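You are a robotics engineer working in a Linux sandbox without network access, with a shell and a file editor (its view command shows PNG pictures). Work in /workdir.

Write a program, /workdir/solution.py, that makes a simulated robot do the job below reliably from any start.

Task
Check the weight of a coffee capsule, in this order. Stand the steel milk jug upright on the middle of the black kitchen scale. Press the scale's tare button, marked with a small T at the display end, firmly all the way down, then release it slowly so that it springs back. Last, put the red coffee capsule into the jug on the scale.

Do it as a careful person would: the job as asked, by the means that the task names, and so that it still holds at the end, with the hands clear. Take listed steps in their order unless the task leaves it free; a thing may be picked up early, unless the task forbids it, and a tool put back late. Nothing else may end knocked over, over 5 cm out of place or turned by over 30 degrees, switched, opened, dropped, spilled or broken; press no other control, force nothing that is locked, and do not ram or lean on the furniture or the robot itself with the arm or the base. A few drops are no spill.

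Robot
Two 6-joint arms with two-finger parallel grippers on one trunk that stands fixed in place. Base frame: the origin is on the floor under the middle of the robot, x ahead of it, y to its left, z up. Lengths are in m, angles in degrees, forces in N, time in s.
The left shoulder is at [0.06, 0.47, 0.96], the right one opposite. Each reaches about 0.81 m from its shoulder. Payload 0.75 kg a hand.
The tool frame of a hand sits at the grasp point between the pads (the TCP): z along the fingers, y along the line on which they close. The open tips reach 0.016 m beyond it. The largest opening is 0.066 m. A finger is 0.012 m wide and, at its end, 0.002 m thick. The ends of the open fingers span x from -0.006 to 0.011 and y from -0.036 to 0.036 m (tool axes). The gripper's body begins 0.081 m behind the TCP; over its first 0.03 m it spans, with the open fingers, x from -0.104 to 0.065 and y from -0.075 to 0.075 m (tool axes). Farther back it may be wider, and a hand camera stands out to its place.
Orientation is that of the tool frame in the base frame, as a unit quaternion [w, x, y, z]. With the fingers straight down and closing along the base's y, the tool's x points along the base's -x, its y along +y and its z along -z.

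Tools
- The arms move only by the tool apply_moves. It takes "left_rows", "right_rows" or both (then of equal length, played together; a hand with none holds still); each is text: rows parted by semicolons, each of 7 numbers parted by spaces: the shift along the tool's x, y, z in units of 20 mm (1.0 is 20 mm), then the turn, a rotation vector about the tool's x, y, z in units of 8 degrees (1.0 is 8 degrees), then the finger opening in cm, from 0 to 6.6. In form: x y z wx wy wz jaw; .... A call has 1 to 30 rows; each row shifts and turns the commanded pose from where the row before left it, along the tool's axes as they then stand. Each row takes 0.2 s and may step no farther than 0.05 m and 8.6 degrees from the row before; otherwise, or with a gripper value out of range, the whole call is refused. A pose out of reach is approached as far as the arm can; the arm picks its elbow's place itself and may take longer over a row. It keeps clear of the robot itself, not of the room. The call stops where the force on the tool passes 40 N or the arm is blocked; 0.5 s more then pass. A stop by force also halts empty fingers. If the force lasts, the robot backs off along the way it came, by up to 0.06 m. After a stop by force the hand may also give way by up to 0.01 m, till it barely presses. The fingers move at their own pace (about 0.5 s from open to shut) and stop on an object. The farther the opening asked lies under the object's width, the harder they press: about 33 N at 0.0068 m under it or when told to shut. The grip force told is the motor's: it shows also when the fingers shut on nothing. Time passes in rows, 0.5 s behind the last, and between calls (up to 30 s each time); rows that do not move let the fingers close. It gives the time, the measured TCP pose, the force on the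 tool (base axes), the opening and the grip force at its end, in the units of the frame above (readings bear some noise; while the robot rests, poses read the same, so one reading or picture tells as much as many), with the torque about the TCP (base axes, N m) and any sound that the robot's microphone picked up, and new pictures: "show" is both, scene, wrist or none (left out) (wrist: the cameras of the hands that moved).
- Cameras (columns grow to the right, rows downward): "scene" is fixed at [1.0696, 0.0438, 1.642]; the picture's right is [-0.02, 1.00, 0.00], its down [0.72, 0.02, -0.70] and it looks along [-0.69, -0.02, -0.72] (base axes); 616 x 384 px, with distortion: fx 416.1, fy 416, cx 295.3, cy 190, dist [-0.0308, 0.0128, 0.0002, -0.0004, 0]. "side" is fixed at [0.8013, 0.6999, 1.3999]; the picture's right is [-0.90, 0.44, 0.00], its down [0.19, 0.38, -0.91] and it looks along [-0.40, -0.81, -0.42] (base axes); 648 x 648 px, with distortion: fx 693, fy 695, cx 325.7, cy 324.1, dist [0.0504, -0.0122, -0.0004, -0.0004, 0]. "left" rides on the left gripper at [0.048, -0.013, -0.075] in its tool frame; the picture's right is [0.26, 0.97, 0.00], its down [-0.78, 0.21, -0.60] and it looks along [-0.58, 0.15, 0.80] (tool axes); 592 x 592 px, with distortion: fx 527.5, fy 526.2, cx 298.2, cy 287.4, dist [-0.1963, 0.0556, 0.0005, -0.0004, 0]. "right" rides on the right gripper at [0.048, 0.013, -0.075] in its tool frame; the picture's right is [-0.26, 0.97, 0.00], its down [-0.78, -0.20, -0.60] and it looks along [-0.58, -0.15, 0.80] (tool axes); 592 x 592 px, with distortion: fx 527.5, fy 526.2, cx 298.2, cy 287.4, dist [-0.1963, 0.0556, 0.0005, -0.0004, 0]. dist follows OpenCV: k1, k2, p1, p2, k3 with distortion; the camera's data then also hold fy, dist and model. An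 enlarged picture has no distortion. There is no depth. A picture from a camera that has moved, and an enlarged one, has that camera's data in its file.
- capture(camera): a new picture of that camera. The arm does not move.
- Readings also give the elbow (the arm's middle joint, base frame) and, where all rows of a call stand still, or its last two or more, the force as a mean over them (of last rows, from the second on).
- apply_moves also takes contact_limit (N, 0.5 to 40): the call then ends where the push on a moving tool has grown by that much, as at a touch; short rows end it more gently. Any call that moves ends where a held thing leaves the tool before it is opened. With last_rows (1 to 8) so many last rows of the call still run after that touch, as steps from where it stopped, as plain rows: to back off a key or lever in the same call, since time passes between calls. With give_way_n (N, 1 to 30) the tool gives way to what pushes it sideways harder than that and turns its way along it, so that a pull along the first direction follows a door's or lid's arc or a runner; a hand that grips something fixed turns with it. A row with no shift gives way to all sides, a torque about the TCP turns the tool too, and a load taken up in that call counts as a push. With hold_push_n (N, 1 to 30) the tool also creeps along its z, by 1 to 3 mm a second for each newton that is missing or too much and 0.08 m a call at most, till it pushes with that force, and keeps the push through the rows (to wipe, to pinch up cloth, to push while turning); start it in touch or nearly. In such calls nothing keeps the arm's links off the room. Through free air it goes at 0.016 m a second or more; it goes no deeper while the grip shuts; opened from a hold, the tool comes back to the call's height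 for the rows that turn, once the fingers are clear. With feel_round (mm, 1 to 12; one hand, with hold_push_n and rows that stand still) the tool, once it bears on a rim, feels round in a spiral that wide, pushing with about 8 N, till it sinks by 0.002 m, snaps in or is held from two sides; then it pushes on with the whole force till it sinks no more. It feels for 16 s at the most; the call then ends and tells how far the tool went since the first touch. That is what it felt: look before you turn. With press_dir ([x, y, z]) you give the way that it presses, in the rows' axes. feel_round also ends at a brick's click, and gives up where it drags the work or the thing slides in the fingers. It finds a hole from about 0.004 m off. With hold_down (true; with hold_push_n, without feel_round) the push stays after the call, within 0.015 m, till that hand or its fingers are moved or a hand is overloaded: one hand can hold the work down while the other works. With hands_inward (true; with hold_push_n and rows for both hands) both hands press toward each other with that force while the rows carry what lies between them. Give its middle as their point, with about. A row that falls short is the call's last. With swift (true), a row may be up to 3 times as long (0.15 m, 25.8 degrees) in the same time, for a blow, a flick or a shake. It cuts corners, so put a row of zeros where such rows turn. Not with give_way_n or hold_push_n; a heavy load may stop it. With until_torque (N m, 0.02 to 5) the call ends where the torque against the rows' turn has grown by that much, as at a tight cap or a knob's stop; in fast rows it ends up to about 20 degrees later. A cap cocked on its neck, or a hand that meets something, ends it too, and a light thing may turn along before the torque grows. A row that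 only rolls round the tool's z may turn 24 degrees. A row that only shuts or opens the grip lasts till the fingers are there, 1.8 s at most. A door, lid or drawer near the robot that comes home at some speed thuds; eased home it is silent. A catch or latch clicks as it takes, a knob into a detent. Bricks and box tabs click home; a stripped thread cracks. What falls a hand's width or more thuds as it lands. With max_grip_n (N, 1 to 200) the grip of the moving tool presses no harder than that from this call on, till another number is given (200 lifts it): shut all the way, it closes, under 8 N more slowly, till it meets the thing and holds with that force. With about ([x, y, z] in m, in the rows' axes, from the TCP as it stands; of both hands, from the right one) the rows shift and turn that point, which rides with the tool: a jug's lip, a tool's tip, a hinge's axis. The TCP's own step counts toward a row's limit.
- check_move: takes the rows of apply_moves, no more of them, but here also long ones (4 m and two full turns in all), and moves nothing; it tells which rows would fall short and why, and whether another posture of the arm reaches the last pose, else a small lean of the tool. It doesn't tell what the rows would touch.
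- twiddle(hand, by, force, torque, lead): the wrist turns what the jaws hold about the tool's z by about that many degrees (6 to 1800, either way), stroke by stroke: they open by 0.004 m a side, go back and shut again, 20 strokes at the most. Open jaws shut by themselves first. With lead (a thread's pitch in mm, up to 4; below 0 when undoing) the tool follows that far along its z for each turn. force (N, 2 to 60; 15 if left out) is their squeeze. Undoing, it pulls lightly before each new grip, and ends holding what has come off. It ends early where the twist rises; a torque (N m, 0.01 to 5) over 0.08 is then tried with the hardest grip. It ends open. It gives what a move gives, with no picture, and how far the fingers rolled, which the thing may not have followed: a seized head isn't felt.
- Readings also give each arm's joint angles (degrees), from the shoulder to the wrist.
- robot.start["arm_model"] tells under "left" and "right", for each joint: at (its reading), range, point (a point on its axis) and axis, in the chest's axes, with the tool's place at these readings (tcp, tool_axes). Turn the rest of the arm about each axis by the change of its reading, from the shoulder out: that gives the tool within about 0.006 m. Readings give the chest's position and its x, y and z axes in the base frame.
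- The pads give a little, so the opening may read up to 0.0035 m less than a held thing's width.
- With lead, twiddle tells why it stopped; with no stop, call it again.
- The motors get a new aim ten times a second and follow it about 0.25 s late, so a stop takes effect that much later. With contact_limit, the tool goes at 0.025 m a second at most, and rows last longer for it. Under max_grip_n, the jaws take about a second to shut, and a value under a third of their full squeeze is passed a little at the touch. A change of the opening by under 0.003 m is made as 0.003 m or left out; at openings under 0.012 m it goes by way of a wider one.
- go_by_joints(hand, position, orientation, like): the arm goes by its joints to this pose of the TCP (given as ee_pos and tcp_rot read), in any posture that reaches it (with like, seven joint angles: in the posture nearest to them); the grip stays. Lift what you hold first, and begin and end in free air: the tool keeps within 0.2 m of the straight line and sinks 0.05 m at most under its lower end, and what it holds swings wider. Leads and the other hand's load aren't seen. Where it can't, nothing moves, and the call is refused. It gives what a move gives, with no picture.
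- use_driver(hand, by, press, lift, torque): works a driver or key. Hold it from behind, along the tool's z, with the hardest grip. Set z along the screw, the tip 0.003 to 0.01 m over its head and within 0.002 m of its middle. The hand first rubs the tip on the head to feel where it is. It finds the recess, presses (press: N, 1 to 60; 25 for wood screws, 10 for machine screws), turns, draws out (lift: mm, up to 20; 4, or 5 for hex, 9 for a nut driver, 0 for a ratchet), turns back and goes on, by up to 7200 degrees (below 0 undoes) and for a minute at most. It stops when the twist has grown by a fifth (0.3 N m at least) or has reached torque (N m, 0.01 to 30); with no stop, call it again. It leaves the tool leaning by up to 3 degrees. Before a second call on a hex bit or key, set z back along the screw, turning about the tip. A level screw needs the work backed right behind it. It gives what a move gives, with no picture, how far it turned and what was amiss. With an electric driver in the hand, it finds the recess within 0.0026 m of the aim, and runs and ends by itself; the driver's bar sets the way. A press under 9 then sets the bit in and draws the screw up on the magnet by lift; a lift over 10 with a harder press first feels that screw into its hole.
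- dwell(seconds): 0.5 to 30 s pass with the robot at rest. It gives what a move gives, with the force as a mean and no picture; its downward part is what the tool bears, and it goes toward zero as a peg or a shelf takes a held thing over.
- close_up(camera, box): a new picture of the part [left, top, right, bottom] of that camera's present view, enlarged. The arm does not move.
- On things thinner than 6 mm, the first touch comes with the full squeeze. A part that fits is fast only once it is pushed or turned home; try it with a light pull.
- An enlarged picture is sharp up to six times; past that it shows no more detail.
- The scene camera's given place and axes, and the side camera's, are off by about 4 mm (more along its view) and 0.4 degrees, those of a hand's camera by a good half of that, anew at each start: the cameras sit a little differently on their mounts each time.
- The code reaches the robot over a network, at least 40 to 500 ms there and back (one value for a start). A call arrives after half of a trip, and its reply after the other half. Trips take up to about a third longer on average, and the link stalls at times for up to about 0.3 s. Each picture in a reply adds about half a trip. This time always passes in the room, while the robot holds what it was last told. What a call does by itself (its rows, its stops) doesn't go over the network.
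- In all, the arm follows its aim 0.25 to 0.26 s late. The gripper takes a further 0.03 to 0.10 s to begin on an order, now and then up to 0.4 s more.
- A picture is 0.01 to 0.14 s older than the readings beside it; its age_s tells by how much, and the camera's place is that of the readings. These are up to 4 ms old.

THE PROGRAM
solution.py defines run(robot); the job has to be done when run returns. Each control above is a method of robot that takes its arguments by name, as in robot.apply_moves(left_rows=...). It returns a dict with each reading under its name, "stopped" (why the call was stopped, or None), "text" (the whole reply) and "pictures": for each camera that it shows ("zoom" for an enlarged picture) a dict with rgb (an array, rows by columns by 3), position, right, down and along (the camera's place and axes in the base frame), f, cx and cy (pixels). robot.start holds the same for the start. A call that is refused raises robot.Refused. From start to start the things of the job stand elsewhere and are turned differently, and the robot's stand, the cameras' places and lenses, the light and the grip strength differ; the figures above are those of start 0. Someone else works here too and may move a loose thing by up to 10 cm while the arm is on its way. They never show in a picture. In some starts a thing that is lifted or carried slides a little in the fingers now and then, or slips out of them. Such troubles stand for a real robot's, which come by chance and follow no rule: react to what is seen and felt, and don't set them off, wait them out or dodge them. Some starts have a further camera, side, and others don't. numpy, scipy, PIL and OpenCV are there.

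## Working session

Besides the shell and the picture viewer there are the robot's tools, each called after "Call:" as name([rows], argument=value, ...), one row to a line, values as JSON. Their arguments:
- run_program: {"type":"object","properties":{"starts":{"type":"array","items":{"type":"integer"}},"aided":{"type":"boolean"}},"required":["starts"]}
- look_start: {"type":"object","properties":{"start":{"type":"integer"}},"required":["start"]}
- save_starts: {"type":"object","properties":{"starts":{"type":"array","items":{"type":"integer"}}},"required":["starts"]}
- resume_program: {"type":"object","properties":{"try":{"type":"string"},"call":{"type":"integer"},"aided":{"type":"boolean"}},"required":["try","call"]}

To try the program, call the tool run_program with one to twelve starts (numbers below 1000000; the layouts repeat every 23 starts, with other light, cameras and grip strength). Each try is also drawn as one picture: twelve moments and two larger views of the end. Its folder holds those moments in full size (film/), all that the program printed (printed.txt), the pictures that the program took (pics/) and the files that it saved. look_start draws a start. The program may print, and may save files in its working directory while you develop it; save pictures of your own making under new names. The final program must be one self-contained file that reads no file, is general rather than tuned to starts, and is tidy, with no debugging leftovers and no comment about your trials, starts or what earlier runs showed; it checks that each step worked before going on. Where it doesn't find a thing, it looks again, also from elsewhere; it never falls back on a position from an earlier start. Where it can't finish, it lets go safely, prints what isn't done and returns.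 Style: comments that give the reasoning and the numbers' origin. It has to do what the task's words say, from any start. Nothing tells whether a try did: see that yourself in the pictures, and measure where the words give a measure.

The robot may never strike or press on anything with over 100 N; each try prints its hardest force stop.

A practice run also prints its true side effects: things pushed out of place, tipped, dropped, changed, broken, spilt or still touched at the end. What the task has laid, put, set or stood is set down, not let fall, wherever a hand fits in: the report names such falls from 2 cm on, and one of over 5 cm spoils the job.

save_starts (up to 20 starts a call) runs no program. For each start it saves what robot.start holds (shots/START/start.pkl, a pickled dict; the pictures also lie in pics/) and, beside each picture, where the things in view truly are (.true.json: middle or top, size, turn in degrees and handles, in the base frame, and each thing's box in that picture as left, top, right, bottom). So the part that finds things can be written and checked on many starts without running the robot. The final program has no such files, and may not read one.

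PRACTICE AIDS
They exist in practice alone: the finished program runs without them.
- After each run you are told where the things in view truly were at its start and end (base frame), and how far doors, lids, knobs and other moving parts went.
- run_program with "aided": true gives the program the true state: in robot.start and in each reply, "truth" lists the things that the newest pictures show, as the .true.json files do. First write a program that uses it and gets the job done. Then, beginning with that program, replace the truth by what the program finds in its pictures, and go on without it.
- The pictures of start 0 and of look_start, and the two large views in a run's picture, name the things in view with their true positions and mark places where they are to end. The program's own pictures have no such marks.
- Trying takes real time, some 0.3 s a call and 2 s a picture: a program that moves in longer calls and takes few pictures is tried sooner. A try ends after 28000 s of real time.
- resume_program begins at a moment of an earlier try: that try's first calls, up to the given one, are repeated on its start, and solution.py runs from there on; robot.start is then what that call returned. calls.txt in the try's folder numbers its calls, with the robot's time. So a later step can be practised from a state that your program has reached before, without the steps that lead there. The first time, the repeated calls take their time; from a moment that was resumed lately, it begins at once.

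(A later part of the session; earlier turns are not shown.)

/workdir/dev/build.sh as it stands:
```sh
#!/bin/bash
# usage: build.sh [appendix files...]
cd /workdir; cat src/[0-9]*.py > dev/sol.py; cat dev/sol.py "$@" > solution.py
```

View /workdir/runs/029_start209/film.png

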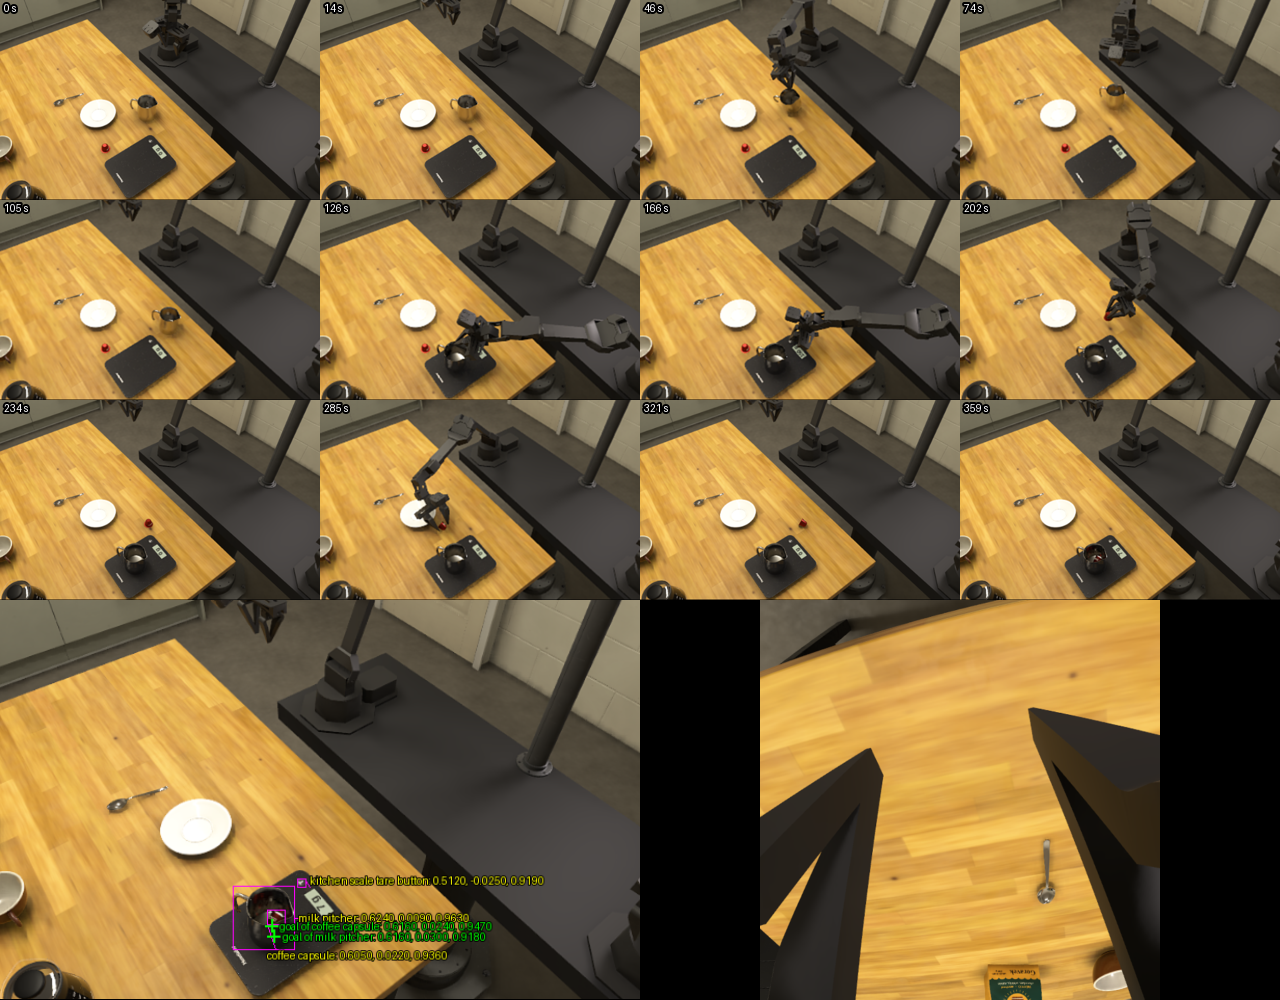

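```bash
cd /workdir && cp solution.py dev/solution_029.py && ls runs/029_start218 && cat runs/029_start218/calls.txt | head -120
```

```text
calls.txt
film
film.png
pics
printed.txt
solution.py
1 2.0 s go_by_joints
2 4.4 s go_by_joints
3 4.8 s capture
4 9.9 s close_up
5 10.8 s capture
6 20.1 s close_up
7 20.9 s capture
8 21.6 s close_up
9 22.3 s capture
10 23.0 s capture
11 27.2 s apply_moves
12 27.6 s capture
13 32.0 s apply_moves
14 32.4 s capture
15 34.9 s apply_moves
16 35.4 s capture
17 37.2 s apply_moves
18 38.9 s apply_moves
19 40.0 s apply_moves
20 41.1 s apply_moves
21 42.4 s apply_moves
22 44.5 s apply_moves
23 49.9 s apply_moves
24 51.4 s apply_moves
25 53.1 s apply_moves
26 53.5 s close_up
27 55.1 s apply_moves
28 57.0 s apply_moves
29 58.3 s apply_moves
30 60.5 s apply_moves
31 61.8 s apply_moves
32 62.2 s capture
33 64.3 s apply_moves
34 64.7 s capture
35 68.3 s apply_moves
36 68.7 s capture
37 70.7 s apply_moves
38 72.5 s apply_moves
39 76.0 s apply_moves
40 82.9 s apply_moves
41 89.9 s apply_moves
42 92.3 s apply_moves
43 94.5 s apply_moves
44 96.2 s apply_moves
45 96.7 s capture
46 99.1 s apply_moves
47 102.8 s apply_moves
48 103.2 s capture
49 103.9 s capture
50 108.9 s apply_moves
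51 109.3 s capture
52 112.7 s apply_moves
53 113.2 s capture
54 116.0 s apply_moves
55 116.5 s capture
56 118.1 s apply_moves
57 120.0 s apply_moves
58 121.1 s apply_moves
59 123.5 s apply_moves
60 125.9 s apply_moves
61 127.0 s go_by_joints
62 128.7 s apply_moves
63 129.8 s go_by_joints
64 131.4 s apply_moves
65 132.6 s go_by_joints
66 134.3 s apply_moves
67 135.6 s apply_moves
68 137.6 s apply_moves
69 139.6 s apply_moves
70 140.9 s apply_moves
71 142.3 s apply_moves
72 143.5 s go_by_joints
73 145.6 s apply_moves
74 147.8 s apply_moves
75 153.3 s apply_moves
76 153.7 s capture
77 154.3 s capture
78 158.9 s apply_moves
79 160.3 s apply_moves
80 160.7 s capture
81 164.0 s apply_moves
82 164.4 s capture
83 166.3 s apply_moves
84 166.7 s capture
85 168.3 s apply_moves
86 170.2 s apply_moves
87 171.4 s apply_moves
88 173.9 s apply_moves
89 176.2 s apply_moves
90 177.7 s apply_moves
91 178.9 s go_by_joints
92 180.3 s apply_moves
93 181.4 s go_by_joints
94 183.2 s apply_moves
95 185.3 s apply_moves
96 185.7 s close_up
97 192.1 s apply_moves
98 193.6 s apply_moves
99 194.8 s apply_moves
100 196.7 s apply_moves
101 197.8 s apply_moves
102 200.9 s apply_moves
103 202.3 s apply_moves
104 202.7 s capture
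105 205.6 s apply_moves
106 205.9 s capture
107 210.0 s apply_moves
108 210.4 s capture
109 211.2 s capture
```

```bash
cd /workdir && cat dev/dbg.py && cat dev/sum.sh && grep -c "passed its limit" runs/02[3-8]_*/debug.txt | grep -v ":0"
```

```text
# ================= development only
import pickle as _pickle, time
np.set_printoptions(linewidth=200, suppress=True, precision=1)
DBG = open('debug.txt', 'w'); LOG = []; SEES = []; SPY = []
def say(*a): print(*a, file=DBG, flush=True)
def truth_of(things):
    out = {}
    for t in things:
        y = t.get('yaw', 0) * DEG
        if t['name'] == 'milk pitcher': out['jug'] = np.r_[np.array(t['centre'][:2]) - .0175 * np.array([np.cos(y), np.sin(y)]), y]; out['jugzt'] = (t['centre'][2], t['tilt'])
        if t['name'] == 'coffee capsule': out['capsule'] = np.r_[t['centre'][:2], 0]; out['capzt'] = (t['centre'][2], t['tilt'])
        if t['name'] == 'kitchen scale pan': y += np.pi / 2; out['scale'] = np.r_[np.array(t['top'][:2]) - .018 * np.array([np.cos(y), np.sin(y)]), y]
        if 'tare' in t['name']: out['button'] = t['now']
    return out
class Spy:
    def __init__(s, r):
        s.r = r; s.start = r.start; s.Refused = r.Refused; s.truth = truth_of(r.start.get('truth', [])); s.clock = 0; s.last = r.start; LOG.append(('start', {}, r.start))
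    def __getattr__(s, n):
        def call(**kw):
            try: rep = getattr(s.r, n)(**kw)
            except s.Refused as e: say('  REFUSED', n, e); raise
            s.truth.update(truth_of(rep.get('truth', []))); s.clock = rep.get('clock', s.clock)
            if 'left_ee_pos' in rep: s.last = rep
            LOG.append((n, kw, rep))
            if rep.get('stopped'): say('  STOP', len(LOG) - 1, rep['stopped'])
            if rep.get('heard'): say('  SOUND', len(LOG) - 1, rep['heard'])
            return rep
        return call
_follow = Arm.follow
def follow(s, path, *a, **k):
    r = _follow(s, path, *a, **k); g = forward(s.side, path[-1])
    say(f'  #{len(LOG)-1} t{s.robot.clock:.0f} {s.side} to', np.round((g @ TIPS)[:3, 3] * 1000), 'miss', (s.tool @ TIPS - g @ TIPS)[:3, 3] * 1000, 'bend', round(s.joints[2] / DEG), 'open', round(s.opening * 1000, 1), 'F', s.robot.last[s.side + '_ft_force'])
    return r
Arm.follow = follow
FITS = []; _fit = View.fit
def fit(s, *a):
    r = _fit(s, *a); FITS.append(f'{r[2]:.2f}/{r[3]:.1f}'); return r
View.fit = fit
def _dump(b):
    d = copy.deepcopy(b).__dict__; d['found'] = {k: v.__name__ for k, v in d['found'].items()}; return d
_see = Belief.see
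def see(s, view, name, centre, span):
    FITS.clear(); old = s[name].copy(); pre = copy.deepcopy(s); r = _see(s, view, name, centre, span)
    t = SPY[0].truth.get(name); e = None
    if t is not None: e = (s[name][:3] - t); e = np.array([e[0] * 1000, e[1] * 1000, wrap(e[2]) / DEG])
    ch = s[name] - old
    say(f' #{len(LOG)-1} SEE {view.camera} {name} {r}', ' '.join(FITS[:3]) + (f' ..{len(FITS)} max {max(FITS)}' if len(FITS) > 3 else ''), (s.found[name].__name__[:5] + f' z{s[name][3]*1000:.0f} tilt{norm(s[name][4:])/DEG:.0f}' if r == 'moved' else ''), 'chg', np.array([ch[0] * 1000, ch[1] * 1000, wrap(ch[2]) / DEG]), 'err', e, SPY[0].truth.get(name[:3] + 'zt', ''), 'table', round(s.table * 1000, 1))
    SEES.append(dict(call=len(LOG) - 1, name=name, centre=centre, span=span, pre=_dump(pre), post=_dump(s), ok=r, camera=view.camera,
                     mount=getattr(view, 'mount', None), visible=np.packbits(view.visible > .5), truth=dict(SPY[0].truth)))
    return r
Belief.see = see
def traced(cls, name, show):
    old = getattr(cls, name)
    def new(s, *a, **k):
        try: r = old(s, *a, **k)
        except Trouble as e:
            if name == 'step': say('TROUBLE', e)
            raise
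        text = show(s, a, r)
        if text is not None: say(name.upper(), f'#{len(LOG)-1}', text)
        return r
    setattr(cls, name, new)
def _desc(s, arm, tool):
    q = s.belief.joints(arm.side, tool); return 'lean%.0f bend%.0f roll%.0f' % (np.arccos(-tool[2, 2]) / DEG, q[2] / DEG, q[5] / DEG)
traced(Job, 'step', lambda s, a, r: None)
traced(Job, 'plan', lambda s, a, r: f"{a[0]} c{r[0]:.1f} {r[1].side} {_desc(s, r[1], s.belief.thing(a[0]) @ r[2])} gap {1000 * s.clearance(r[1], s.belief.thing(a[0]) @ r[2], OPENING[a[0]], [a[0]]):.0f} -> " + ('jug' if r[3] is None else f"{r[3][:3, 3] * 1000} yaw {bearing(r[3][:3, 0]) / DEG:.0f}") if np.isfinite(r[0]) else 'none')
traced(Job, 'plan_press', lambda s, a, r: _desc(s, a[0], s.belief.thing('scale') @ r))
traced(Job, 'plan_drop', lambda s, a, r: _desc(s, a[0], r))
traced(Job, 'plan_push', lambda s, a, r: f"{r is not None} off {(s.belief.thing('jug') - s.pan())[:2, 3] * 1000} alpha {wrap(s.belief['jug'][2] - bearing((s.belief.thing('jug') - s.pan())[:3, 3])) / DEG:.0f}")
_tare = Job.tare
def tare(s):
    t = SPY[0].truth
    say('TARE off', (s.belief.thing('jug') - s.pan())[:2, 3] * 1000, 'true', (t['jug'][:2] - t['scale'][:2] - .018 * np.array([np.cos(t['scale'][2]), np.sin(t['scale'][2])])) * 1000 if 'jug' in t and 'scale' in t else ''); _tare(s)
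Job.tare = tare
traced(Belief, 'see_fingers', lambda s, a, r: f"{a[0].camera} {r} {s[a[0].camera + ' camera'][:3] * 1000}")
traced(Job, 'grasp', lambda s, a, r: f"{a[1]} opening {a[0].opening * 1000:.1f}")
traced(View, 'read_display', lambda s, a, r: str(r))
_run = run
def run(robot):
    robot = Spy(robot); SPY.append(robot)
    try: _run(robot)
    except Exception:
        import traceback; print(traceback.format_exc())
    say('END clock', robot.clock, 'calls', len(LOG))
    _pickle.dump(dict(log=LOG, sees=SEES), open('log.pkl', 'wb'))
#!/bin/bash
# usage: sum.sh prefix
cd /workdir; for d in $(ls -d runs/$1_* | sort -t t -k3 -n); do echo "== $d $(tail -1 $d/printed.txt) $(grep END $d/debug.txt)"; grep -E "TROUBLE|TARE|PLAN_PUSH|STOP|REFUSED|SOUND.*(thud|crack)" $d/debug.txt | cut -c1-150; done
runs/023_start69/debug.txt:1
runs/025_start117/debug.txt:2
runs/026_start130/debug.txt:1
```

View /workdir/runs/029_start218/film.png

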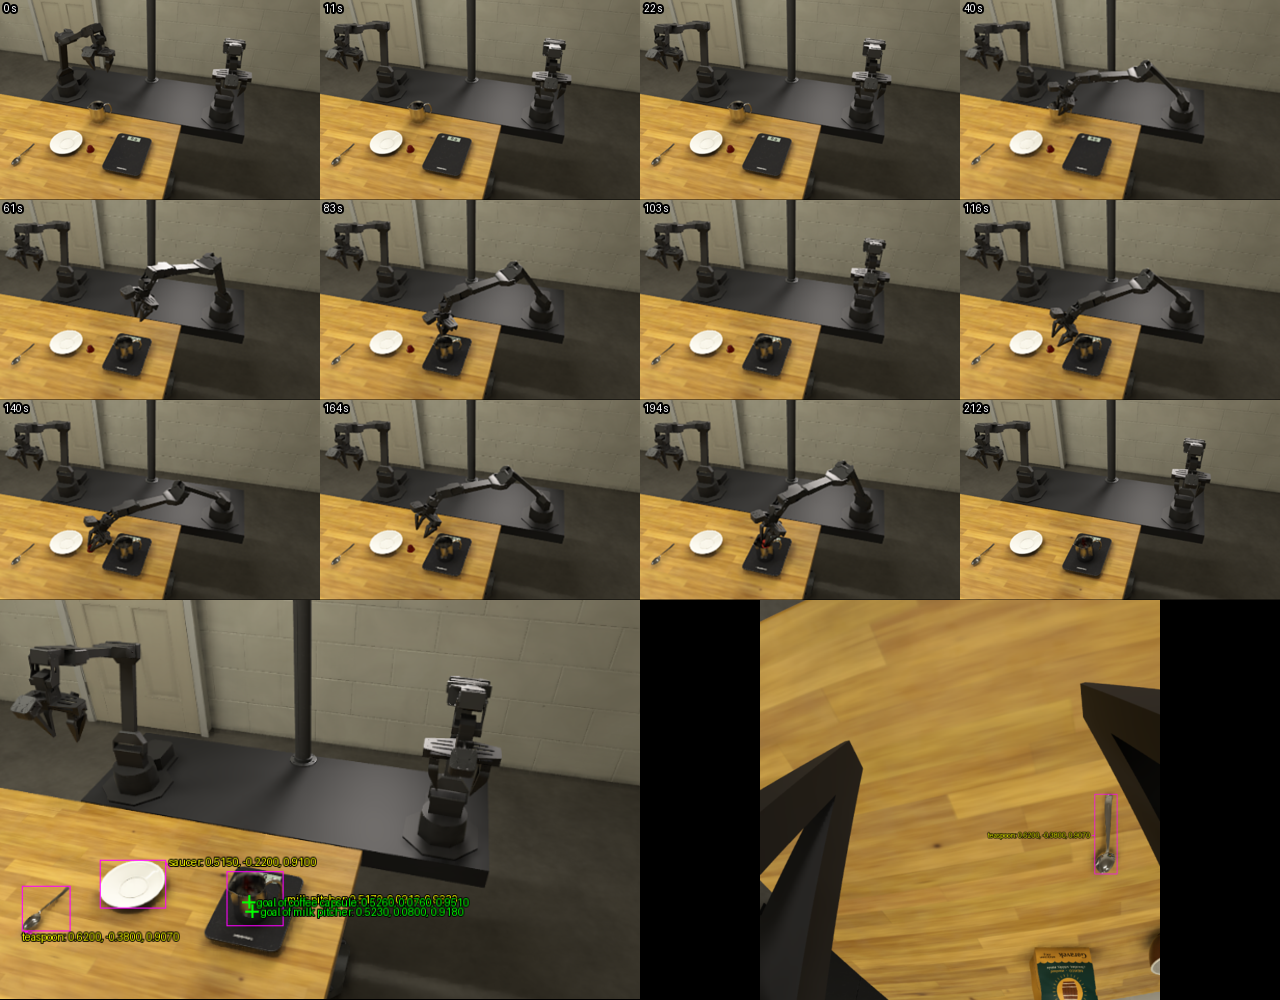

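```bash
cd /workdir && dev/build.sh dev/dbg.py && for f in runs/023_start69 runs/025_start117 runs/026_start130; do echo == $f; grep -B3 -A3 "passed its limit" $f/debug.txt | cut -c1-190; done
```

```text
== runs/023_start69
  #59 t95 left to [561. -76. 911.] miss [ 0.7  1.1 -2.4] bend 30 open 46.1 F [5.8, -6.3, 5.8]
  #60 t96 left to [561. -76. 911.] miss [ 0.1 -0.5 -0.7] bend 29 open 46.1 F [-23.8, 27.0, -2.4]
GRASP #61 capsule opening 26.6
  STOP 62 stopped in row 7 (left hand): the force on the tool passed its limit at 40 N (the readings are from after the stop); the commanded pose is now the measured one
  #63 t101 left to [562. -77. 966.] miss [  0.3   2.7 -39.7] bend 29 open 26.6 F [18.0, -19.9, 1.8]
  #64 t103 left to [562. -77. 966.] miss [ 3.7  2.5 -6.9] bend 27 open 26.6 F [-2.3, 0.3, -8.4]
PLAN_DROP #64 lean45 bend42 roll-2
== runs/025_start117
 #50 SEE left jug there 0.74/0.9  chg [-0.7  0.1  0.1] err [3.1 5.4 0.6] table 899.8
  #52 t82 left to [605.  -9. 998.] miss [0.1 0.9 0.1] bend 22 open 35.9 F [-28.0, 21.6, -7.5]
GRASP #53 jug opening 6.4
  STOP 54 stopped in row 8 (left hand): the force on the tool passed its limit at 40 N (the readings are from after the stop); the commanded pose is now the measured one
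  #55 t86 left to [ 601.   -6. 1053.] miss [  0.6  -0.3 -27.2] bend 21 open 5.1 F [-9.8, 7.0, -6.9]
  STOP 56 stopped in row 3 (left hand): the force on the tool passed its limit at 40 N (the readings are from after the stop); the commanded pose is now the measured one
  #57 t89 left to [ 601.   -6. 1053.] miss [  0.4  -1.3 -17.8] bend 22 open 5.1 F [4.5, -4.0, -1.7]
  #58 t90 left to [ 601.   -6. 1053.] miss [ 0.6  0.2 -6.5] bend 21 open 5.1 F [-1.5, 1.7, -10.2]
  #59 t92 left to [ 595.    9. 1036.] miss [ 1.4 -1.8 -5.5] bend 31 open 4.8 F [30.0, -20.6, 5.3]
== runs/026_start130
  #62 t102 left to [689. 130. 995.] miss [-1.6 -3.   0.4] bend 32 open 35.8 F [-29.3, 14.9, -6.9]
  #63 t103 left to [689. 130. 995.] miss [-0.3 -1.1 -2.6] bend 33 open 35.8 F [34.5, -17.1, 5.0]
GRASP #64 jug opening 7.7
  STOP 65 stopped in row 5 (left hand): the force on the tool passed its limit at 40 N (the readings are from after the stop); the commanded pose is now the measured one
  #66 t107 left to [ 685.  133. 1050.] miss [  2.   -0.4 -30.7] bend 34 open 6.1 F [14.9, -6.9, 3.1]
  #67 t109 left to [ 685.  133. 1050.] miss [ 1.8 -0.1 -9.1] bend 33 open 6.1 F [-0.6, -0.1, -10.5]
  #68 t111 left to [ 672.  143. 1029.] miss [-0.3 -0.1 -6.5] bend 40 open 6.1 F [31.7, -14.0, 1.7]
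```

Call:
run_program(starts=[218,219,220,221,222,223,224,225,226,227,228,229], aided=true)

```text
start 218: the program ran to its end; ended at 339 s after 159 calls; force stops 2, the hardest at 40 N; side effects: none; picture: runs/030_start218/film.png
truly, at the start (base frame, m): milk pitcher middle [0.299, -0.134, 0.945], turned 124.0 degrees; kitchen scale pan top [0.523, 0.08, 0.918], turned -90.0 degrees; kitchen scale tare button middle [0.419, 0.025, 0.919], slid to -0.0 (shut 0.0, open 0.002); coffee capsule middle [0.519, -0.098, 0.913], turned 15.0 degrees; saucer middle [0.515, -0.22, 0.91], turned -90.0 degrees; kitchen scale middle [0.505, 0.08, 0.909], turned -90.0 degrees
truly, at the end (base frame, m): milk pitcher middle [0.514, 0.096, 0.963], turned 121.0 degrees; kitchen scale pan top [0.523, 0.08, 0.918], turned -90.0 degrees; kitchen scale tare button middle [0.419, 0.025, 0.919], slid to -0.0 (shut 0.0, open 0.002); coffee capsule middle [0.514, 0.088, 0.936], turned 112.0 degrees; saucer middle [0.515, -0.22, 0.91], turned -90.0 degrees; teaspoon middle [0.62, -0.38, 0.907], turned -6.0 degrees
truly, parts that move: kitchen scale tare button slides from 0 (shut) to 2 (open) mm: -0 at the start, -0 to 2 on the way, -0 at the end
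Trouble: the capsule is not in the fingers.
Done.

start 219: the program ran to its end; ended at 333 s after 162 calls; force stops 0; side effects: none; picture: runs/030_start219/film.png
truly, at the start (base frame, m): milk pitcher middle [0.459, -0.115, 0.945], turned 146.0 degrees; kitchen scale pan top [0.692, 0.18, 0.918], turned -90.0 degrees; kitchen scale tare button middle [0.588, 0.125, 0.919], slid to -0.0 (shut 0.0, open 0.002); coffee capsule middle [0.506, 0.001, 0.913], turned 61.0 degrees
truly, at the end (base frame, m): milk pitcher middle [0.68, 0.188, 0.963], turned 155.0 degrees; kitchen scale pan top [0.692, 0.18, 0.918], turned -90.0 degrees; kitchen scale tare button middle [0.588, 0.125, 0.919], slid to -0.0 (shut 0.0, open 0.002); coffee capsule middle [0.767, -0.017, 0.913], turned -176.0 degrees
truly, parts that move: kitchen scale tare button slides from 0 (shut) to 2 (open) mm: -0 at the start, -0 to 2 on the way, -0 at the end
Trouble: the jug is not in the fingers.
Trouble: the right arm stopped in row 1 (right hand): the held thing left the tool; the commanded pose is now the measured one.
Trouble: the left arm stopped in row 11 (left hand): the held thing left the tool; the commanded pose is now the measured one.
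Trouble: the capsule is not where it was thought to be.
Trouble: the capsule is not where it was thought to be.
Trouble: the capsule is not where it was thought to be.
Trouble: the capsule is not where it was thought to be.
Trouble: the capsule is not where it was thought to be.
Trouble: the capsule is not where it was thought to be.
Not done: the capsule is not in the jug.

start 220: the program ran to its end; ended at 141 s after 86 calls; force stops 0; side effects: none; picture: runs/030_start220/film.png
truly, at the start (base frame, m): milk pitcher middle [0.363, 0.065, 0.945], turned 26.0 degrees; kitchen scale pan top [0.628, 0.245, 0.918], turned -90.0 degrees; kitchen scale tare button middle [0.524, 0.19, 0.919], slid to -0.0 (shut 0.0, open 0.002); coffee capsule middle [0.508, 0.034, 0.913], turned 56.0 degrees; kitchen scale middle [0.61, 0.245, 0.909], turned -90.0 degrees
truly, at the end (base frame, m): milk pitcher middle [0.648, 0.255, 0.963], turned 35.0 degrees; kitchen scale pan top [0.628, 0.245, 0.918], turned -90.0 degrees; kitchen scale tare button middle [0.524, 0.19, 0.919], slid to -0.0 (shut 0.0, open 0.002); coffee capsule middle [0.645, 0.243, 0.936], turned 79.0 degrees
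truly, parts that move: kitchen scale tare button slides from 0 (shut) to 2 (open) mm: -0 at the start, -0 to 2 on the way, -0 at the end
Trouble: the capsule has been moved.
Done.

start 221: the program ran to its end; ended at 230 s after 125 calls; force stops 0; side effects: none; picture: runs/030_start221/film.png
truly, at the start (base frame, m): milk pitcher middle [0.428, -0.113, 0.945], turned -17.0 degrees; kitchen scale pan top [0.628, 0.084, 0.918], turned -90.0 degrees; kitchen scale tare button middle [0.524, 0.029, 0.919], slid to -0.0 (shut 0.0, open 0.002); coffee capsule middle [0.627, -0.051, 0.913], turned -116.0 degrees
truly, at the end (base frame, m): milk pitcher middle [0.644, 0.074, 0.963], turned -35.0 degrees; kitchen scale pan top [0.628, 0.084, 0.918], turned -90.0 degrees; kitchen scale tare button middle [0.524, 0.029, 0.919], slid to -0.0 (shut 0.0, open 0.002); coffee capsule middle [0.632, 0.098, 0.936], turned -56.0 degrees; teaspoon middle [0.62, -0.48, 0.907], turned -6.0 degrees
truly, parts that move: kitchen scale tare button slides from 0 (shut) to 2 (open) mm: -0 at the start, -0 to 2 on the way, -0 at the end
Trouble: the jug has been moved.
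Done.

start 222: the program ran to its end; ended at 195 s after 106 calls; force stops 0; side effects: none; picture: runs/030_start222/film.png
truly, at the start (base frame, m): milk pitcher middle [0.521, -0.041, 0.945], turned 91.0 degrees; kitchen scale pan top [0.694, 0.18, 0.918], turned -90.0 degrees; kitchen scale tare button middle [0.59, 0.125, 0.919], slid to -0.0 (shut 0.0, open 0.002); coffee capsule middle [0.617, 0.025, 0.913], turned 54.0 degrees
truly, at the end (base frame, m): milk pitcher middle [0.694, 0.189, 0.963], turned 115.0 degrees; kitchen scale pan top [0.694, 0.18, 0.918], turned -90.0 degrees; kitchen scale tare button middle [0.59, 0.125, 0.919], slid to -0.0 (shut 0.0, open 0.002); coffee capsule middle [0.702, 0.174, 0.935], turned 78.0 degrees
truly, parts that move: kitchen scale tare button slides from 0 (shut) to 2 (open) mm: -0 at the start, -0 to 2 on the way, -0 at the end
Trouble: the jug has been moved.
Done.

start 223: the program ran to its end; ended at 193 s after 103 calls; force stops 0; side effects: none; picture: runs/030_start223/film.png
truly, at the start (base frame, m): milk pitcher middle [0.371, -0.087, 0.945], turned -143.0 degrees; kitchen scale pan top [0.547, 0.13, 0.918], turned -90.0 degrees; kitchen scale tare button middle [0.443, 0.075, 0.919], slid to -0.0 (shut 0.0, open 0.002); coffee capsule middle [0.347, 0.033, 0.913], turned 88.0 degrees; kitchen scale middle [0.529, 0.13, 0.909], turned -90.0 degrees; saucer middle [0.539, -0.17, 0.91], turned -90.0 degrees
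truly, at the end (base frame, m): milk pitcher middle [0.554, 0.114, 0.963], turned -73.0 degrees; kitchen scale pan top [0.547, 0.13, 0.918], turned -90.0 degrees; kitchen scale tare button middle [0.443, 0.075, 0.919], slid to -0.0 (shut 0.0, open 0.002); coffee capsule middle [0.548, 0.132, 0.936], turned -133.0 degrees
truly, parts that move: kitchen scale tare button slides from 0 (shut) to 2 (open) mm: -0 at the start, -0 to 2 on the way, -0 at the end
Trouble: the jug has been moved.
Done.

start 224: the program ran to its end; ended at 177 s after 96 calls; force stops 0; side effects: none; picture: runs/030_start224/film.png
truly, at the start (base frame, m): milk pitcher middle [0.363, -0.203, 0.945], turned -118.0 degrees; kitchen scale pan top [0.564, 0.13, 0.918], turned -90.0 degrees; kitchen scale tare button middle [0.46, 0.075, 0.919], slid to -0.0 (shut 0.0, open 0.002); coffee capsule middle [0.387, -0.017, 0.913], turned -46.0 degrees; saucer middle [0.556, -0.17, 0.91], turned -90.0 degrees
truly, at the end (base frame, m): milk pitcher middle [0.569, 0.114, 0.963], turned -73.0 degrees; kitchen scale pan top [0.564, 0.13, 0.918], turned -90.0 degrees; kitchen scale tare button middle [0.46, 0.075, 0.919], slid to -0.0 (shut 0.0, open 0.002); coffee capsule middle [0.566, 0.134, 0.936], turned 133.0 degrees
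truly, parts that move: kitchen scale tare button slides from 0 (shut) to 2 (open) mm: -0 at the start, -0 to 2 on the way, -0 at the end
Done.

start 225: the program ran to its end; ended at 551 s after 270 calls; force stops 0; side effects: none; picture: runs/030_start225/film.png
truly, at the start (base frame, m): milk pitcher middle [0.329, -0.097, 0.945], turned -92.0 degrees; kitchen scale pan top [0.472, 0.18, 0.918], turned -90.0 degrees; kitchen scale tare button middle [0.368, 0.125, 0.919], slid to -0.0 (shut 0.0, open 0.002); coffee capsule middle [0.392, 0.057, 0.913], turned -122.0 degrees; kitchen scale middle [0.454, 0.18, 0.909], turned -90.0 degrees; saucer middle [0.464, -0.12, 0.91], turned -90.0 degrees
truly, at the end (base frame, m): milk pitcher middle [0.473, 0.179, 0.963], turned -70.0 degrees; kitchen scale pan top [0.472, 0.182, 0.918], turned -91.0 degrees; kitchen scale tare button middle [0.367, 0.128, 0.919], slid to -0.0 (shut 0.0, open 0.002); coffee capsule middle [0.468, 0.193, 0.936], turned -127.0 degrees; kitchen scale middle [0.454, 0.182, 0.909], turned -91.0 degrees
truly, parts that move: kitchen scale tare button slides from 0 (shut) to 2 (open) mm: -0 at the start, -0 to 2 on the way, -0 at the end
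Trouble: the left arm stopped in row 13 (left hand): the held thing left the tool; the commanded pose is now the measured one.
Trouble: something holds the left hand back.
Trouble: something holds the left hand back.
Trouble: something holds the left hand back.
Trouble: something holds the left hand back.
Trouble: the jug has been moved.
Trouble: something holds the left hand back.
Trouble: the jug has been moved.
Done.

start 226: the program ran to its end; ended at 254 s after 127 calls; force stops 0; side effects: none; picture: runs/030_start226/film.png
truly, at the start (base frame, m): milk pitcher middle [0.382, 0.063, 0.945], turned 136.0 degrees; kitchen scale pan top [0.504, 0.334, 0.918], turned -45.0 degrees; kitchen scale tare button middle [0.47, 0.222, 0.919], slid to -0.0 (shut 0.0, open 0.002); coffee capsule middle [0.613, 0.213, 0.913], turned 85.0 degrees; kitchen scale middle [0.491, 0.322, 0.909], turned -45.0 degrees
truly, at the end (base frame, m): milk pitcher middle [0.493, 0.348, 0.963], turned 135.0 degrees; kitchen scale pan top [0.504, 0.335, 0.918], turned -45.0 degrees; kitchen scale tare button middle [0.469, 0.222, 0.919], slid to -0.0 (shut 0.0, open 0.002); coffee capsule middle [0.502, 0.335, 0.935], turned 68.0 degrees; kitchen scale middle [0.491, 0.322, 0.909], turned -45.0 degrees
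truly, parts that move: kitchen scale tare button slides from 0 (shut) to 2 (open) mm: -0 at the start, -0 to 2 on the way, -0 at the end
Trouble: the jug has been moved.
Done.

start 227: the program ran to its end; ended at 132 s after 85 calls; force stops 0; side effects: none; picture: runs/030_start227/film.png
truly, at the start (base frame, m): milk pitcher middle [0.348, 0.144, 0.945], turned 79.0 degrees; kitchen scale pan top [0.572, 0.23, 0.918], turned -90.0 degrees; kitchen scale tare button middle [0.468, 0.175, 0.919], slid to -0.0 (shut 0.0, open 0.002); coffee capsule middle [0.469, 0.058, 0.913], turned -158.0 degrees; kitchen scale middle [0.554, 0.23, 0.909], turned -90.0 degrees
truly, at the end (base frame, m): milk pitcher middle [0.577, 0.246, 0.963], turned 86.0 degrees; kitchen scale pan top [0.572, 0.23, 0.918], turned -90.0 degrees; kitchen scale tare button middle [0.468, 0.175, 0.919], slid to -0.0 (shut 0.0, open 0.002); coffee capsule middle [0.562, 0.237, 0.935], turned -125.0 degrees; kitchen scale middle [0.554, 0.23, 0.909], turned -90.0 degrees
truly, parts that move: kitchen scale tare button slides from 0 (shut) to 2 (open) mm: -0 at the start, -0 to 2 on the way, -0 at the end
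Done.

start 228: the program ran to its end; ended at 559 s after 308 calls; force stops 0; side effects: none; picture: runs/030_start228/film.png
truly, at the start (base frame, m): milk pitcher middle [0.432, -0.093, 0.945], turned -68.0 degrees; kitchen scale pan top [0.628, 0.093, 0.918], turned -90.0 degrees; kitchen scale tare button middle [0.524, 0.038, 0.919], slid to -0.0 (shut 0.0, open 0.002); coffee capsule middle [0.626, -0.074, 0.913], turned -148.0 degrees; kitchen scale middle [0.61, 0.093, 0.909], turned -90.0 degrees
truly, at the end (base frame, m): milk pitcher middle [0.637, 0.081, 0.963], turned -58.0 degrees; kitchen scale pan top [0.628, 0.093, 0.918], turned -90.0 degrees; kitchen scale tare button middle [0.524, 0.038, 0.919], slid to -0.0 (shut 0.0, open 0.002); coffee capsule middle [0.676, 0.07, 0.931], turned -159.0 degrees; teaspoon middle [0.62, -0.48, 0.907], turned -6.0 degrees
truly, parts that move: kitchen scale tare button slides from 0 (shut) to 2 (open) mm: -0 at the start, -0 to 2 on the way, -0 at the end
Trouble: the capsule is not where it was thought to be.
Trouble: the capsule is nowhere to be seen.
Trouble: the capsule is nowhere to be seen.
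Trouble: the capsule is nowhere to be seen.
Trouble: the capsule is nowhere to be seen.
Trouble: the capsule is nowhere to be seen.
Trouble: the capsule is nowhere to be seen.
Not done: the capsule is not in the jug.

start 229: the program ran to its end; ended at 362 s after 201 calls; force stops 0; side effects: none; picture: runs/030_start229/film.png
truly, at the start (base frame, m): milk pitcher middle [0.35, -0.113, 0.945], turned 97.0 degrees; kitchen scale pan top [0.506, 0.08, 0.918], turned -90.0 degrees; kitchen scale tare button middle [0.402, 0.025, 0.919], slid to -0.0 (shut 0.0, open 0.002); coffee capsule middle [0.507, -0.102, 0.913], turned -67.0 degrees; saucer middle [0.498, -0.22, 0.91], turned -90.0 degrees; kitchen scale middle [0.488, 0.08, 0.909], turned -90.0 degrees
truly, at the end (base frame, m): milk pitcher middle [0.507, 0.096, 0.963], turned 89.0 degrees; kitchen scale pan top [0.506, 0.08, 0.918], turned -90.0 degrees; kitchen scale tare button middle [0.402, 0.025, 0.919], slid to -0.0 (shut 0.0, open 0.002); coffee capsule middle [0.495, 0.088, 0.935], turned -159.0 degrees; saucer middle [0.498, -0.22, 0.91], turned -90.0 degrees; teaspoon middle [0.62, -0.38, 0.907], turned -6.0 degrees
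truly, parts that move: kitchen scale tare button slides from 0 (shut) to 2 (open) mm: -0 at the start, -0 to 2 on the way, -0 at the end
Trouble: the capsule has been moved.
Done.
```

```bash
cd /workdir && grep -n -E "TROUBLE|STOP|SOUND|PLAN |PLAN_|GRASP|TARE" runs/030_start219/debug.txt | cut -c1-170; echo; awk '/STOP/{c++} c>=2' runs/030_start219/debug.txt | grep -A60 "row 11" | cut -c1-190 | head -70
```

```text
4:PLAN #10 jug c3.3 right lean10 bend54 roll-90 gap 47 -> [380.  -20.  896.3] yaw 120
8:PLAN #12 jug c2.9 right lean20 bend53 roll-94 gap 48 -> [410.   -5.  896.5] yaw 120
12:GRASP #17 jug opening 3.6
14:TROUBLE the jug is not in the fingers
15:  STOP 19 stopped in row 1 (right hand): the held thing left the tool; the commanded pose is now the measured one
20:PLAN #26 jug c3.1 right lean0 bend65 roll78 gap 46 -> [365.  -35.  896.6] yaw 135
23:PLAN #29 jug c2.7 right lean0 bend65 roll78 gap 46 -> [365.  -50.  897.2] yaw 135
27:GRASP #34 jug opening 2.4
35:PLAN #44 jug c3.3 left lean40 bend46 roll-56 gap 49 -> [688.6 188.9 915.1] yaw 120
41:PLAN #48 jug c3.3 left lean45 bend61 roll-49 gap 50 -> [689.7 184.6 916.8] yaw 135
46:GRASP #54 jug opening 6.7
48:  STOP 56 stopped in row 11 (left hand): the held thing left the tool; the commanded pose is now the measured one
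50:TROUBLE the left arm stopped in row 11 (left hand): the held thing left the tool; the commanded pose is now the measured one
54:PLAN #63 jug c3.8 left lean45 bend40 roll-40 gap 50 -> [689.3 184.9 917.3] yaw 135
59:PLAN #68 jug c3.5 left lean45 bend47 roll-25 gap 50 -> [690.4 183.2 917.2] yaw 150
63:GRASP #73 jug opening 6.0
75:TARE off [1.9 0.2] true [3.9 0.6]
76:PLAN_PRESS #86 lean25 bend41 roll-3
82:  SOUND 93 click
91:PLAN #104 capsule c0.8 left lean30 bend45 roll2 gap 49 -> jug
98:TROUBLE the capsule is not where it was thought to be
105:PLAN #118 none
108:TROUBLE the capsule is not where it was thought to be
115:PLAN #128 none
118:TROUBLE the capsule is not where it was thought to be
125:PLAN #138 none
128:TROUBLE the capsule is not where it was thought to be
135:PLAN #148 none
138:TROUBLE the capsule is not where it was thought to be
145:PLAN #158 none
148:TROUBLE the capsule is not where it was thought to be

  STOP 56 stopped in row 11 (left hand): the held thing left the tool; the commanded pose is now the measured one
  #57 t147 left to [ 676.  150. 1033.] miss [-190.5 -137.7    1. ] bend 64 open 0.0 F [9.9, -11.9, 1.7]
TROUBLE the left arm stopped in row 11 (left hand): the held thing left the tool; the commanded pose is now the measured one
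  #58 t148 left to [ 483.   16. 1066.] miss [-0.3  0.9  3.3] bend 64 open 0.0 F [9.3, -10.6, -0.1]
  #59 t153 left to [ 304.  467. 1151.] miss [-0.8 -0.4  3.5] bend 77 open 0.0 F [10.9, -2.0, 9.1]
 #61 SEE scene jug moved 0.88/1.0 0.16/1.0 0.19/1.0 ..4 max 0.88/1.0 jug_o z0 tilt0 chg [98.4  4.  16.6] err [-3.3  3.  -0.7] (0.945, 0) table 899.3
PLAN #63 jug c3.8 left lean45 bend40 roll-40 gap 50 -> [689.3 184.9 917.3] yaw 135
  #64 t166 left to [ 502.  233. 1092.] miss [1.4 1.  4.3] bend 43 open 0.0 F [-15.1, 9.1, -8.6]
 #66 SEE left scale there 0.95/1.0  chg [ 0.5 -0.5 -0. ] err [-2.1  4.3  0.2]  table 899.7
  #67 t170 left to [ 411.    9. 1061.] miss [-2.7 -0.3  2.2] bend 39 open 66.0 F [-10.2, 14.7, -6.9]
 #68 SEE left jug there 0.88/1.0  chg [0.7 0.  0.1] err [-2.2  2.7 -0.6] (0.945, 0) table 899.2
PLAN #68 jug c3.5 left lean45 bend47 roll-25 gap 50 -> [690.4 183.2 917.2] yaw 150
  #69 t173 left to [ 430.  -54. 1012.] miss [-2.1  0.9  0.2] bend 56 open 66.0 F [2.2, -0.8, 6.2]
 #70 SEE left jug there 0.81/0.9  chg [-0.1  0.5 -0. ] err [-2.4  3.2 -0.7] (0.945, 0) table 899.3
  #72 t177 left to [456. -77. 977.] miss [-0.9  0.5 -0.8] bend 48 open 36.0 F [-12.6, 19.4, -2.5]
GRASP #73 jug opening 6.0
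  #74 t181 left to [ 454.  -74. 1032.] miss [ -0.6  -1.6 -11.1] bend 48 open 6.0 F [4.9, -6.8, -7.3]
  #75 t186 left to [ 674.  152. 1033.] miss [-2.3  1.5 -2.2] bend 36 open 5.8 F [-24.9, 10.5, -7.4]
  #76 t187 left to [ 678.  155. 1011.] miss [-0.8 -0.3 -2.5] bend 35 open 5.8 F [-26.4, 10.1, -7.4]
  #77 t189 left to [679. 154. 991.] miss [3.5 1.  7. ] bend 34 open 5.8 F [-8.6, 4.3, 2.3]
 #78 SEE scene scale there 1.00/0.9  chg [ 0.1  0.2 -0. ] err [-1.5  3.7  0.1]  table 899.5
  #80 t193 left to [ 655.  177. 1030.] miss [0.5 0.8 1.1] bend 45 open 35.8 F [22.8, -10.3, 1.9]
  #81 t194 left to [ 651.  180. 1066.] miss [-1.2  0.7 -0.9] bend 46 open 35.8 F [12.3, -6.3, -1.7]
  #82 t196 left to [ 602.  210. 1065.] miss [-0.6  0.4  2.2] bend 48 open 35.8 F [22.1, -9.0, 5.4]
 #84 SEE left jug there 0.84/1.0  chg [ 2. -0.  3.] err [-3.5  2.6 -1.9] (0.963, 0) table 899.4
  #85 t200 left to [ 503.  233. 1092.] miss [-0.8 -2.2  6.2] bend 43 open 65.8 F [2.8, -0.7, -5.4]
 #86 SEE left scale there 0.89/0.9  chg [ 0.2 -0.2  0. ] err [-1.5  3.2  0.1]  table 899.6
TARE off [1.9 0.2] true [3.9 0.6]
PLAN_PRESS #86 lean25 bend41 roll-3
  #87 t203 left to [593. 123. 980.] miss [ 0.9 -0.5 -0.7] bend 41 open 65.8 F [-18.1, 13.3, -4.1]
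 #88 SEE left scale None 0.97/0.2 0.25/0.6 0.10/0.5 ..10 max 0.97/0.2  chg [0. 0. 0.] err [-1.5  3.2  0.1]  table 899.6
 #89 SEE scene scale there 0.99/0.6  chg [ 0.1  0.2 -0. ] err [-1.5  3.4  0.1]  table 899.8
  #91 t210 left to [593. 124. 932.] miss [-0.2  1.3 -2.1] bend 41 open 0.0 F [-7.2, 5.0, 0.6]
  #92 t211 left to [593. 124. 932.] miss [ 0.9 -0.2 -1.9] bend 40 open 0.0 F [-0.6, 0.9, -6.3]
  SOUND 93 click
  #93 t216 left to [587. 128. 895.] miss [ 6.6 -3.4 27.4] bend 41 open 0.0 F [3.3, -1.4, 17.4]
  #96 t232 left to [593. 124. 932.] miss [-3.   3.8 -3.3] bend 41 open 0.0 F [1.5, -1.1, -7.2]
  #97 t234 left to [ 583.  131. 1061.] miss [ 1.8 -1.2  2.3] bend 40 open 0.0 F [5.1, -2.8, -5.2]
  #98 t236 left to [ 522.  202. 1015.] miss [1.3 0.9 9.5] bend 41 open 0.0 F [11.3, -7.1, 0.4]
 #100 SEE left scale there 0.72/0.7 0.71/0.7 0.44/0.6 ..9 max 0.72/0.7  chg [ 0.1 -0.1 -0. ] err [-1.5  3.2  0.1]  table 899.5
READ_DISPLAY #100 zero
  #101 t240 left to [ 516.  207. 1059.] miss [1.2 0.2 1.4] bend 41 open 65.8 F [9.3, -6.6, -0.1]
  #102 t244 left to [ 303.  467. 1151.] miss [-2.6 -0.1  3.2] bend 77 open 65.8 F [10.8, -1.4, 7.9]
PLAN #104 capsule c0.8 left lean30 bend45 roll2 gap 49 -> jug
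  #105 t249 left to [ 604.  210. 1065.] miss [1.8 2.1 1.7] bend 45 open 65.8 F [-17.2, 8.5, -5.8]
 #106 SEE left jug there 0.83/1.0  chg [ 0.1 -0.  -0.1] err [-3.3  2.9 -1.9] (0.963, 0) table 899.6
  #107 t253 left to [461.  36. 968.] miss [-1.6 -0.9  3.8] bend 45 open 65.8 F [-9.2, 10.4, -1.6]
 #108 SEE left capsule None 0.00/0.0  chg [0. 0. 0.] err [-263.2   21.1    0.5] (0.913, 0) table 899.6
  #109 t255 left to [ 400.   79. 1063.] miss [-0.3  1.6 -1.9] bend 47 open 65.8 F [9.4, -8.4, 0.9]
 #110 SEE left capsule None 0.00/0.0  chg [0. 0. 0.] err [-263.2   21.1    0.5] (0.913, 0) table 899.6
TROUBLE the capsule is not where it was thought to be
  #111 t257 left to [ 400.   80. 1061.] miss [-1.   0.4  1.8] bend 46 open 65.8 F [-1.7, 2.6, -7.3]
  #112 t259 left to [ 522.  201. 1015.] miss [-1.1 -1.7 -2.5] bend 42 open 65.8 F [-19.6, 10.3, -8.7]
 #113 SEE left scale there 0.71/0.7 0.71/0.7 0.45/0.6 ..9 max 0.71/0.7  chg [ 0. -0. -0.] err [-1.2  3.1  0.1]  table 899.6
READ_DISPLAY #113 zero
  #114 t264 left to [ 303.  466. 1151.] miss [ 1.1 -1.2  2.1] bend 77 open 65.8 F [10.2, -1.7, 7.2]
 #116 SEE scene capsule moved 0.94/1.0 0.14/1.0 0.00/0.0 capsu z0 tilt0 chg [262.6 -18.8   0. ] err [-0.6  2.2  0.6] (0.913, 0) table 899.6
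PLAN #118 none
  #119 t270 left to [ 604.  210. 1065.] miss [ 0.1 -0.4 -1.2] bend 47 open 65.8 F [-18.2, 8.4, -6.7]
 #120 SEE left jug there 0.83/1.0  chg [ 0.2  0.1 -0. ] err [-3.1  2.9 -1.9] (0.963, 0) table 899.6
TROUBLE the capsule is not where it was thought to be
  #121 t272 left to [ 604.  209. 1063.] miss [ 1.4 -1.3  0.6] bend 46 open 65.8 F [-15.5, 9.0, -6.2]
  #122 t274 left to [ 522.  201. 1015.] miss [ 1.   1.  -1.3] bend 42 open 65.8 F [-19.1, 11.5, -7.0]
```

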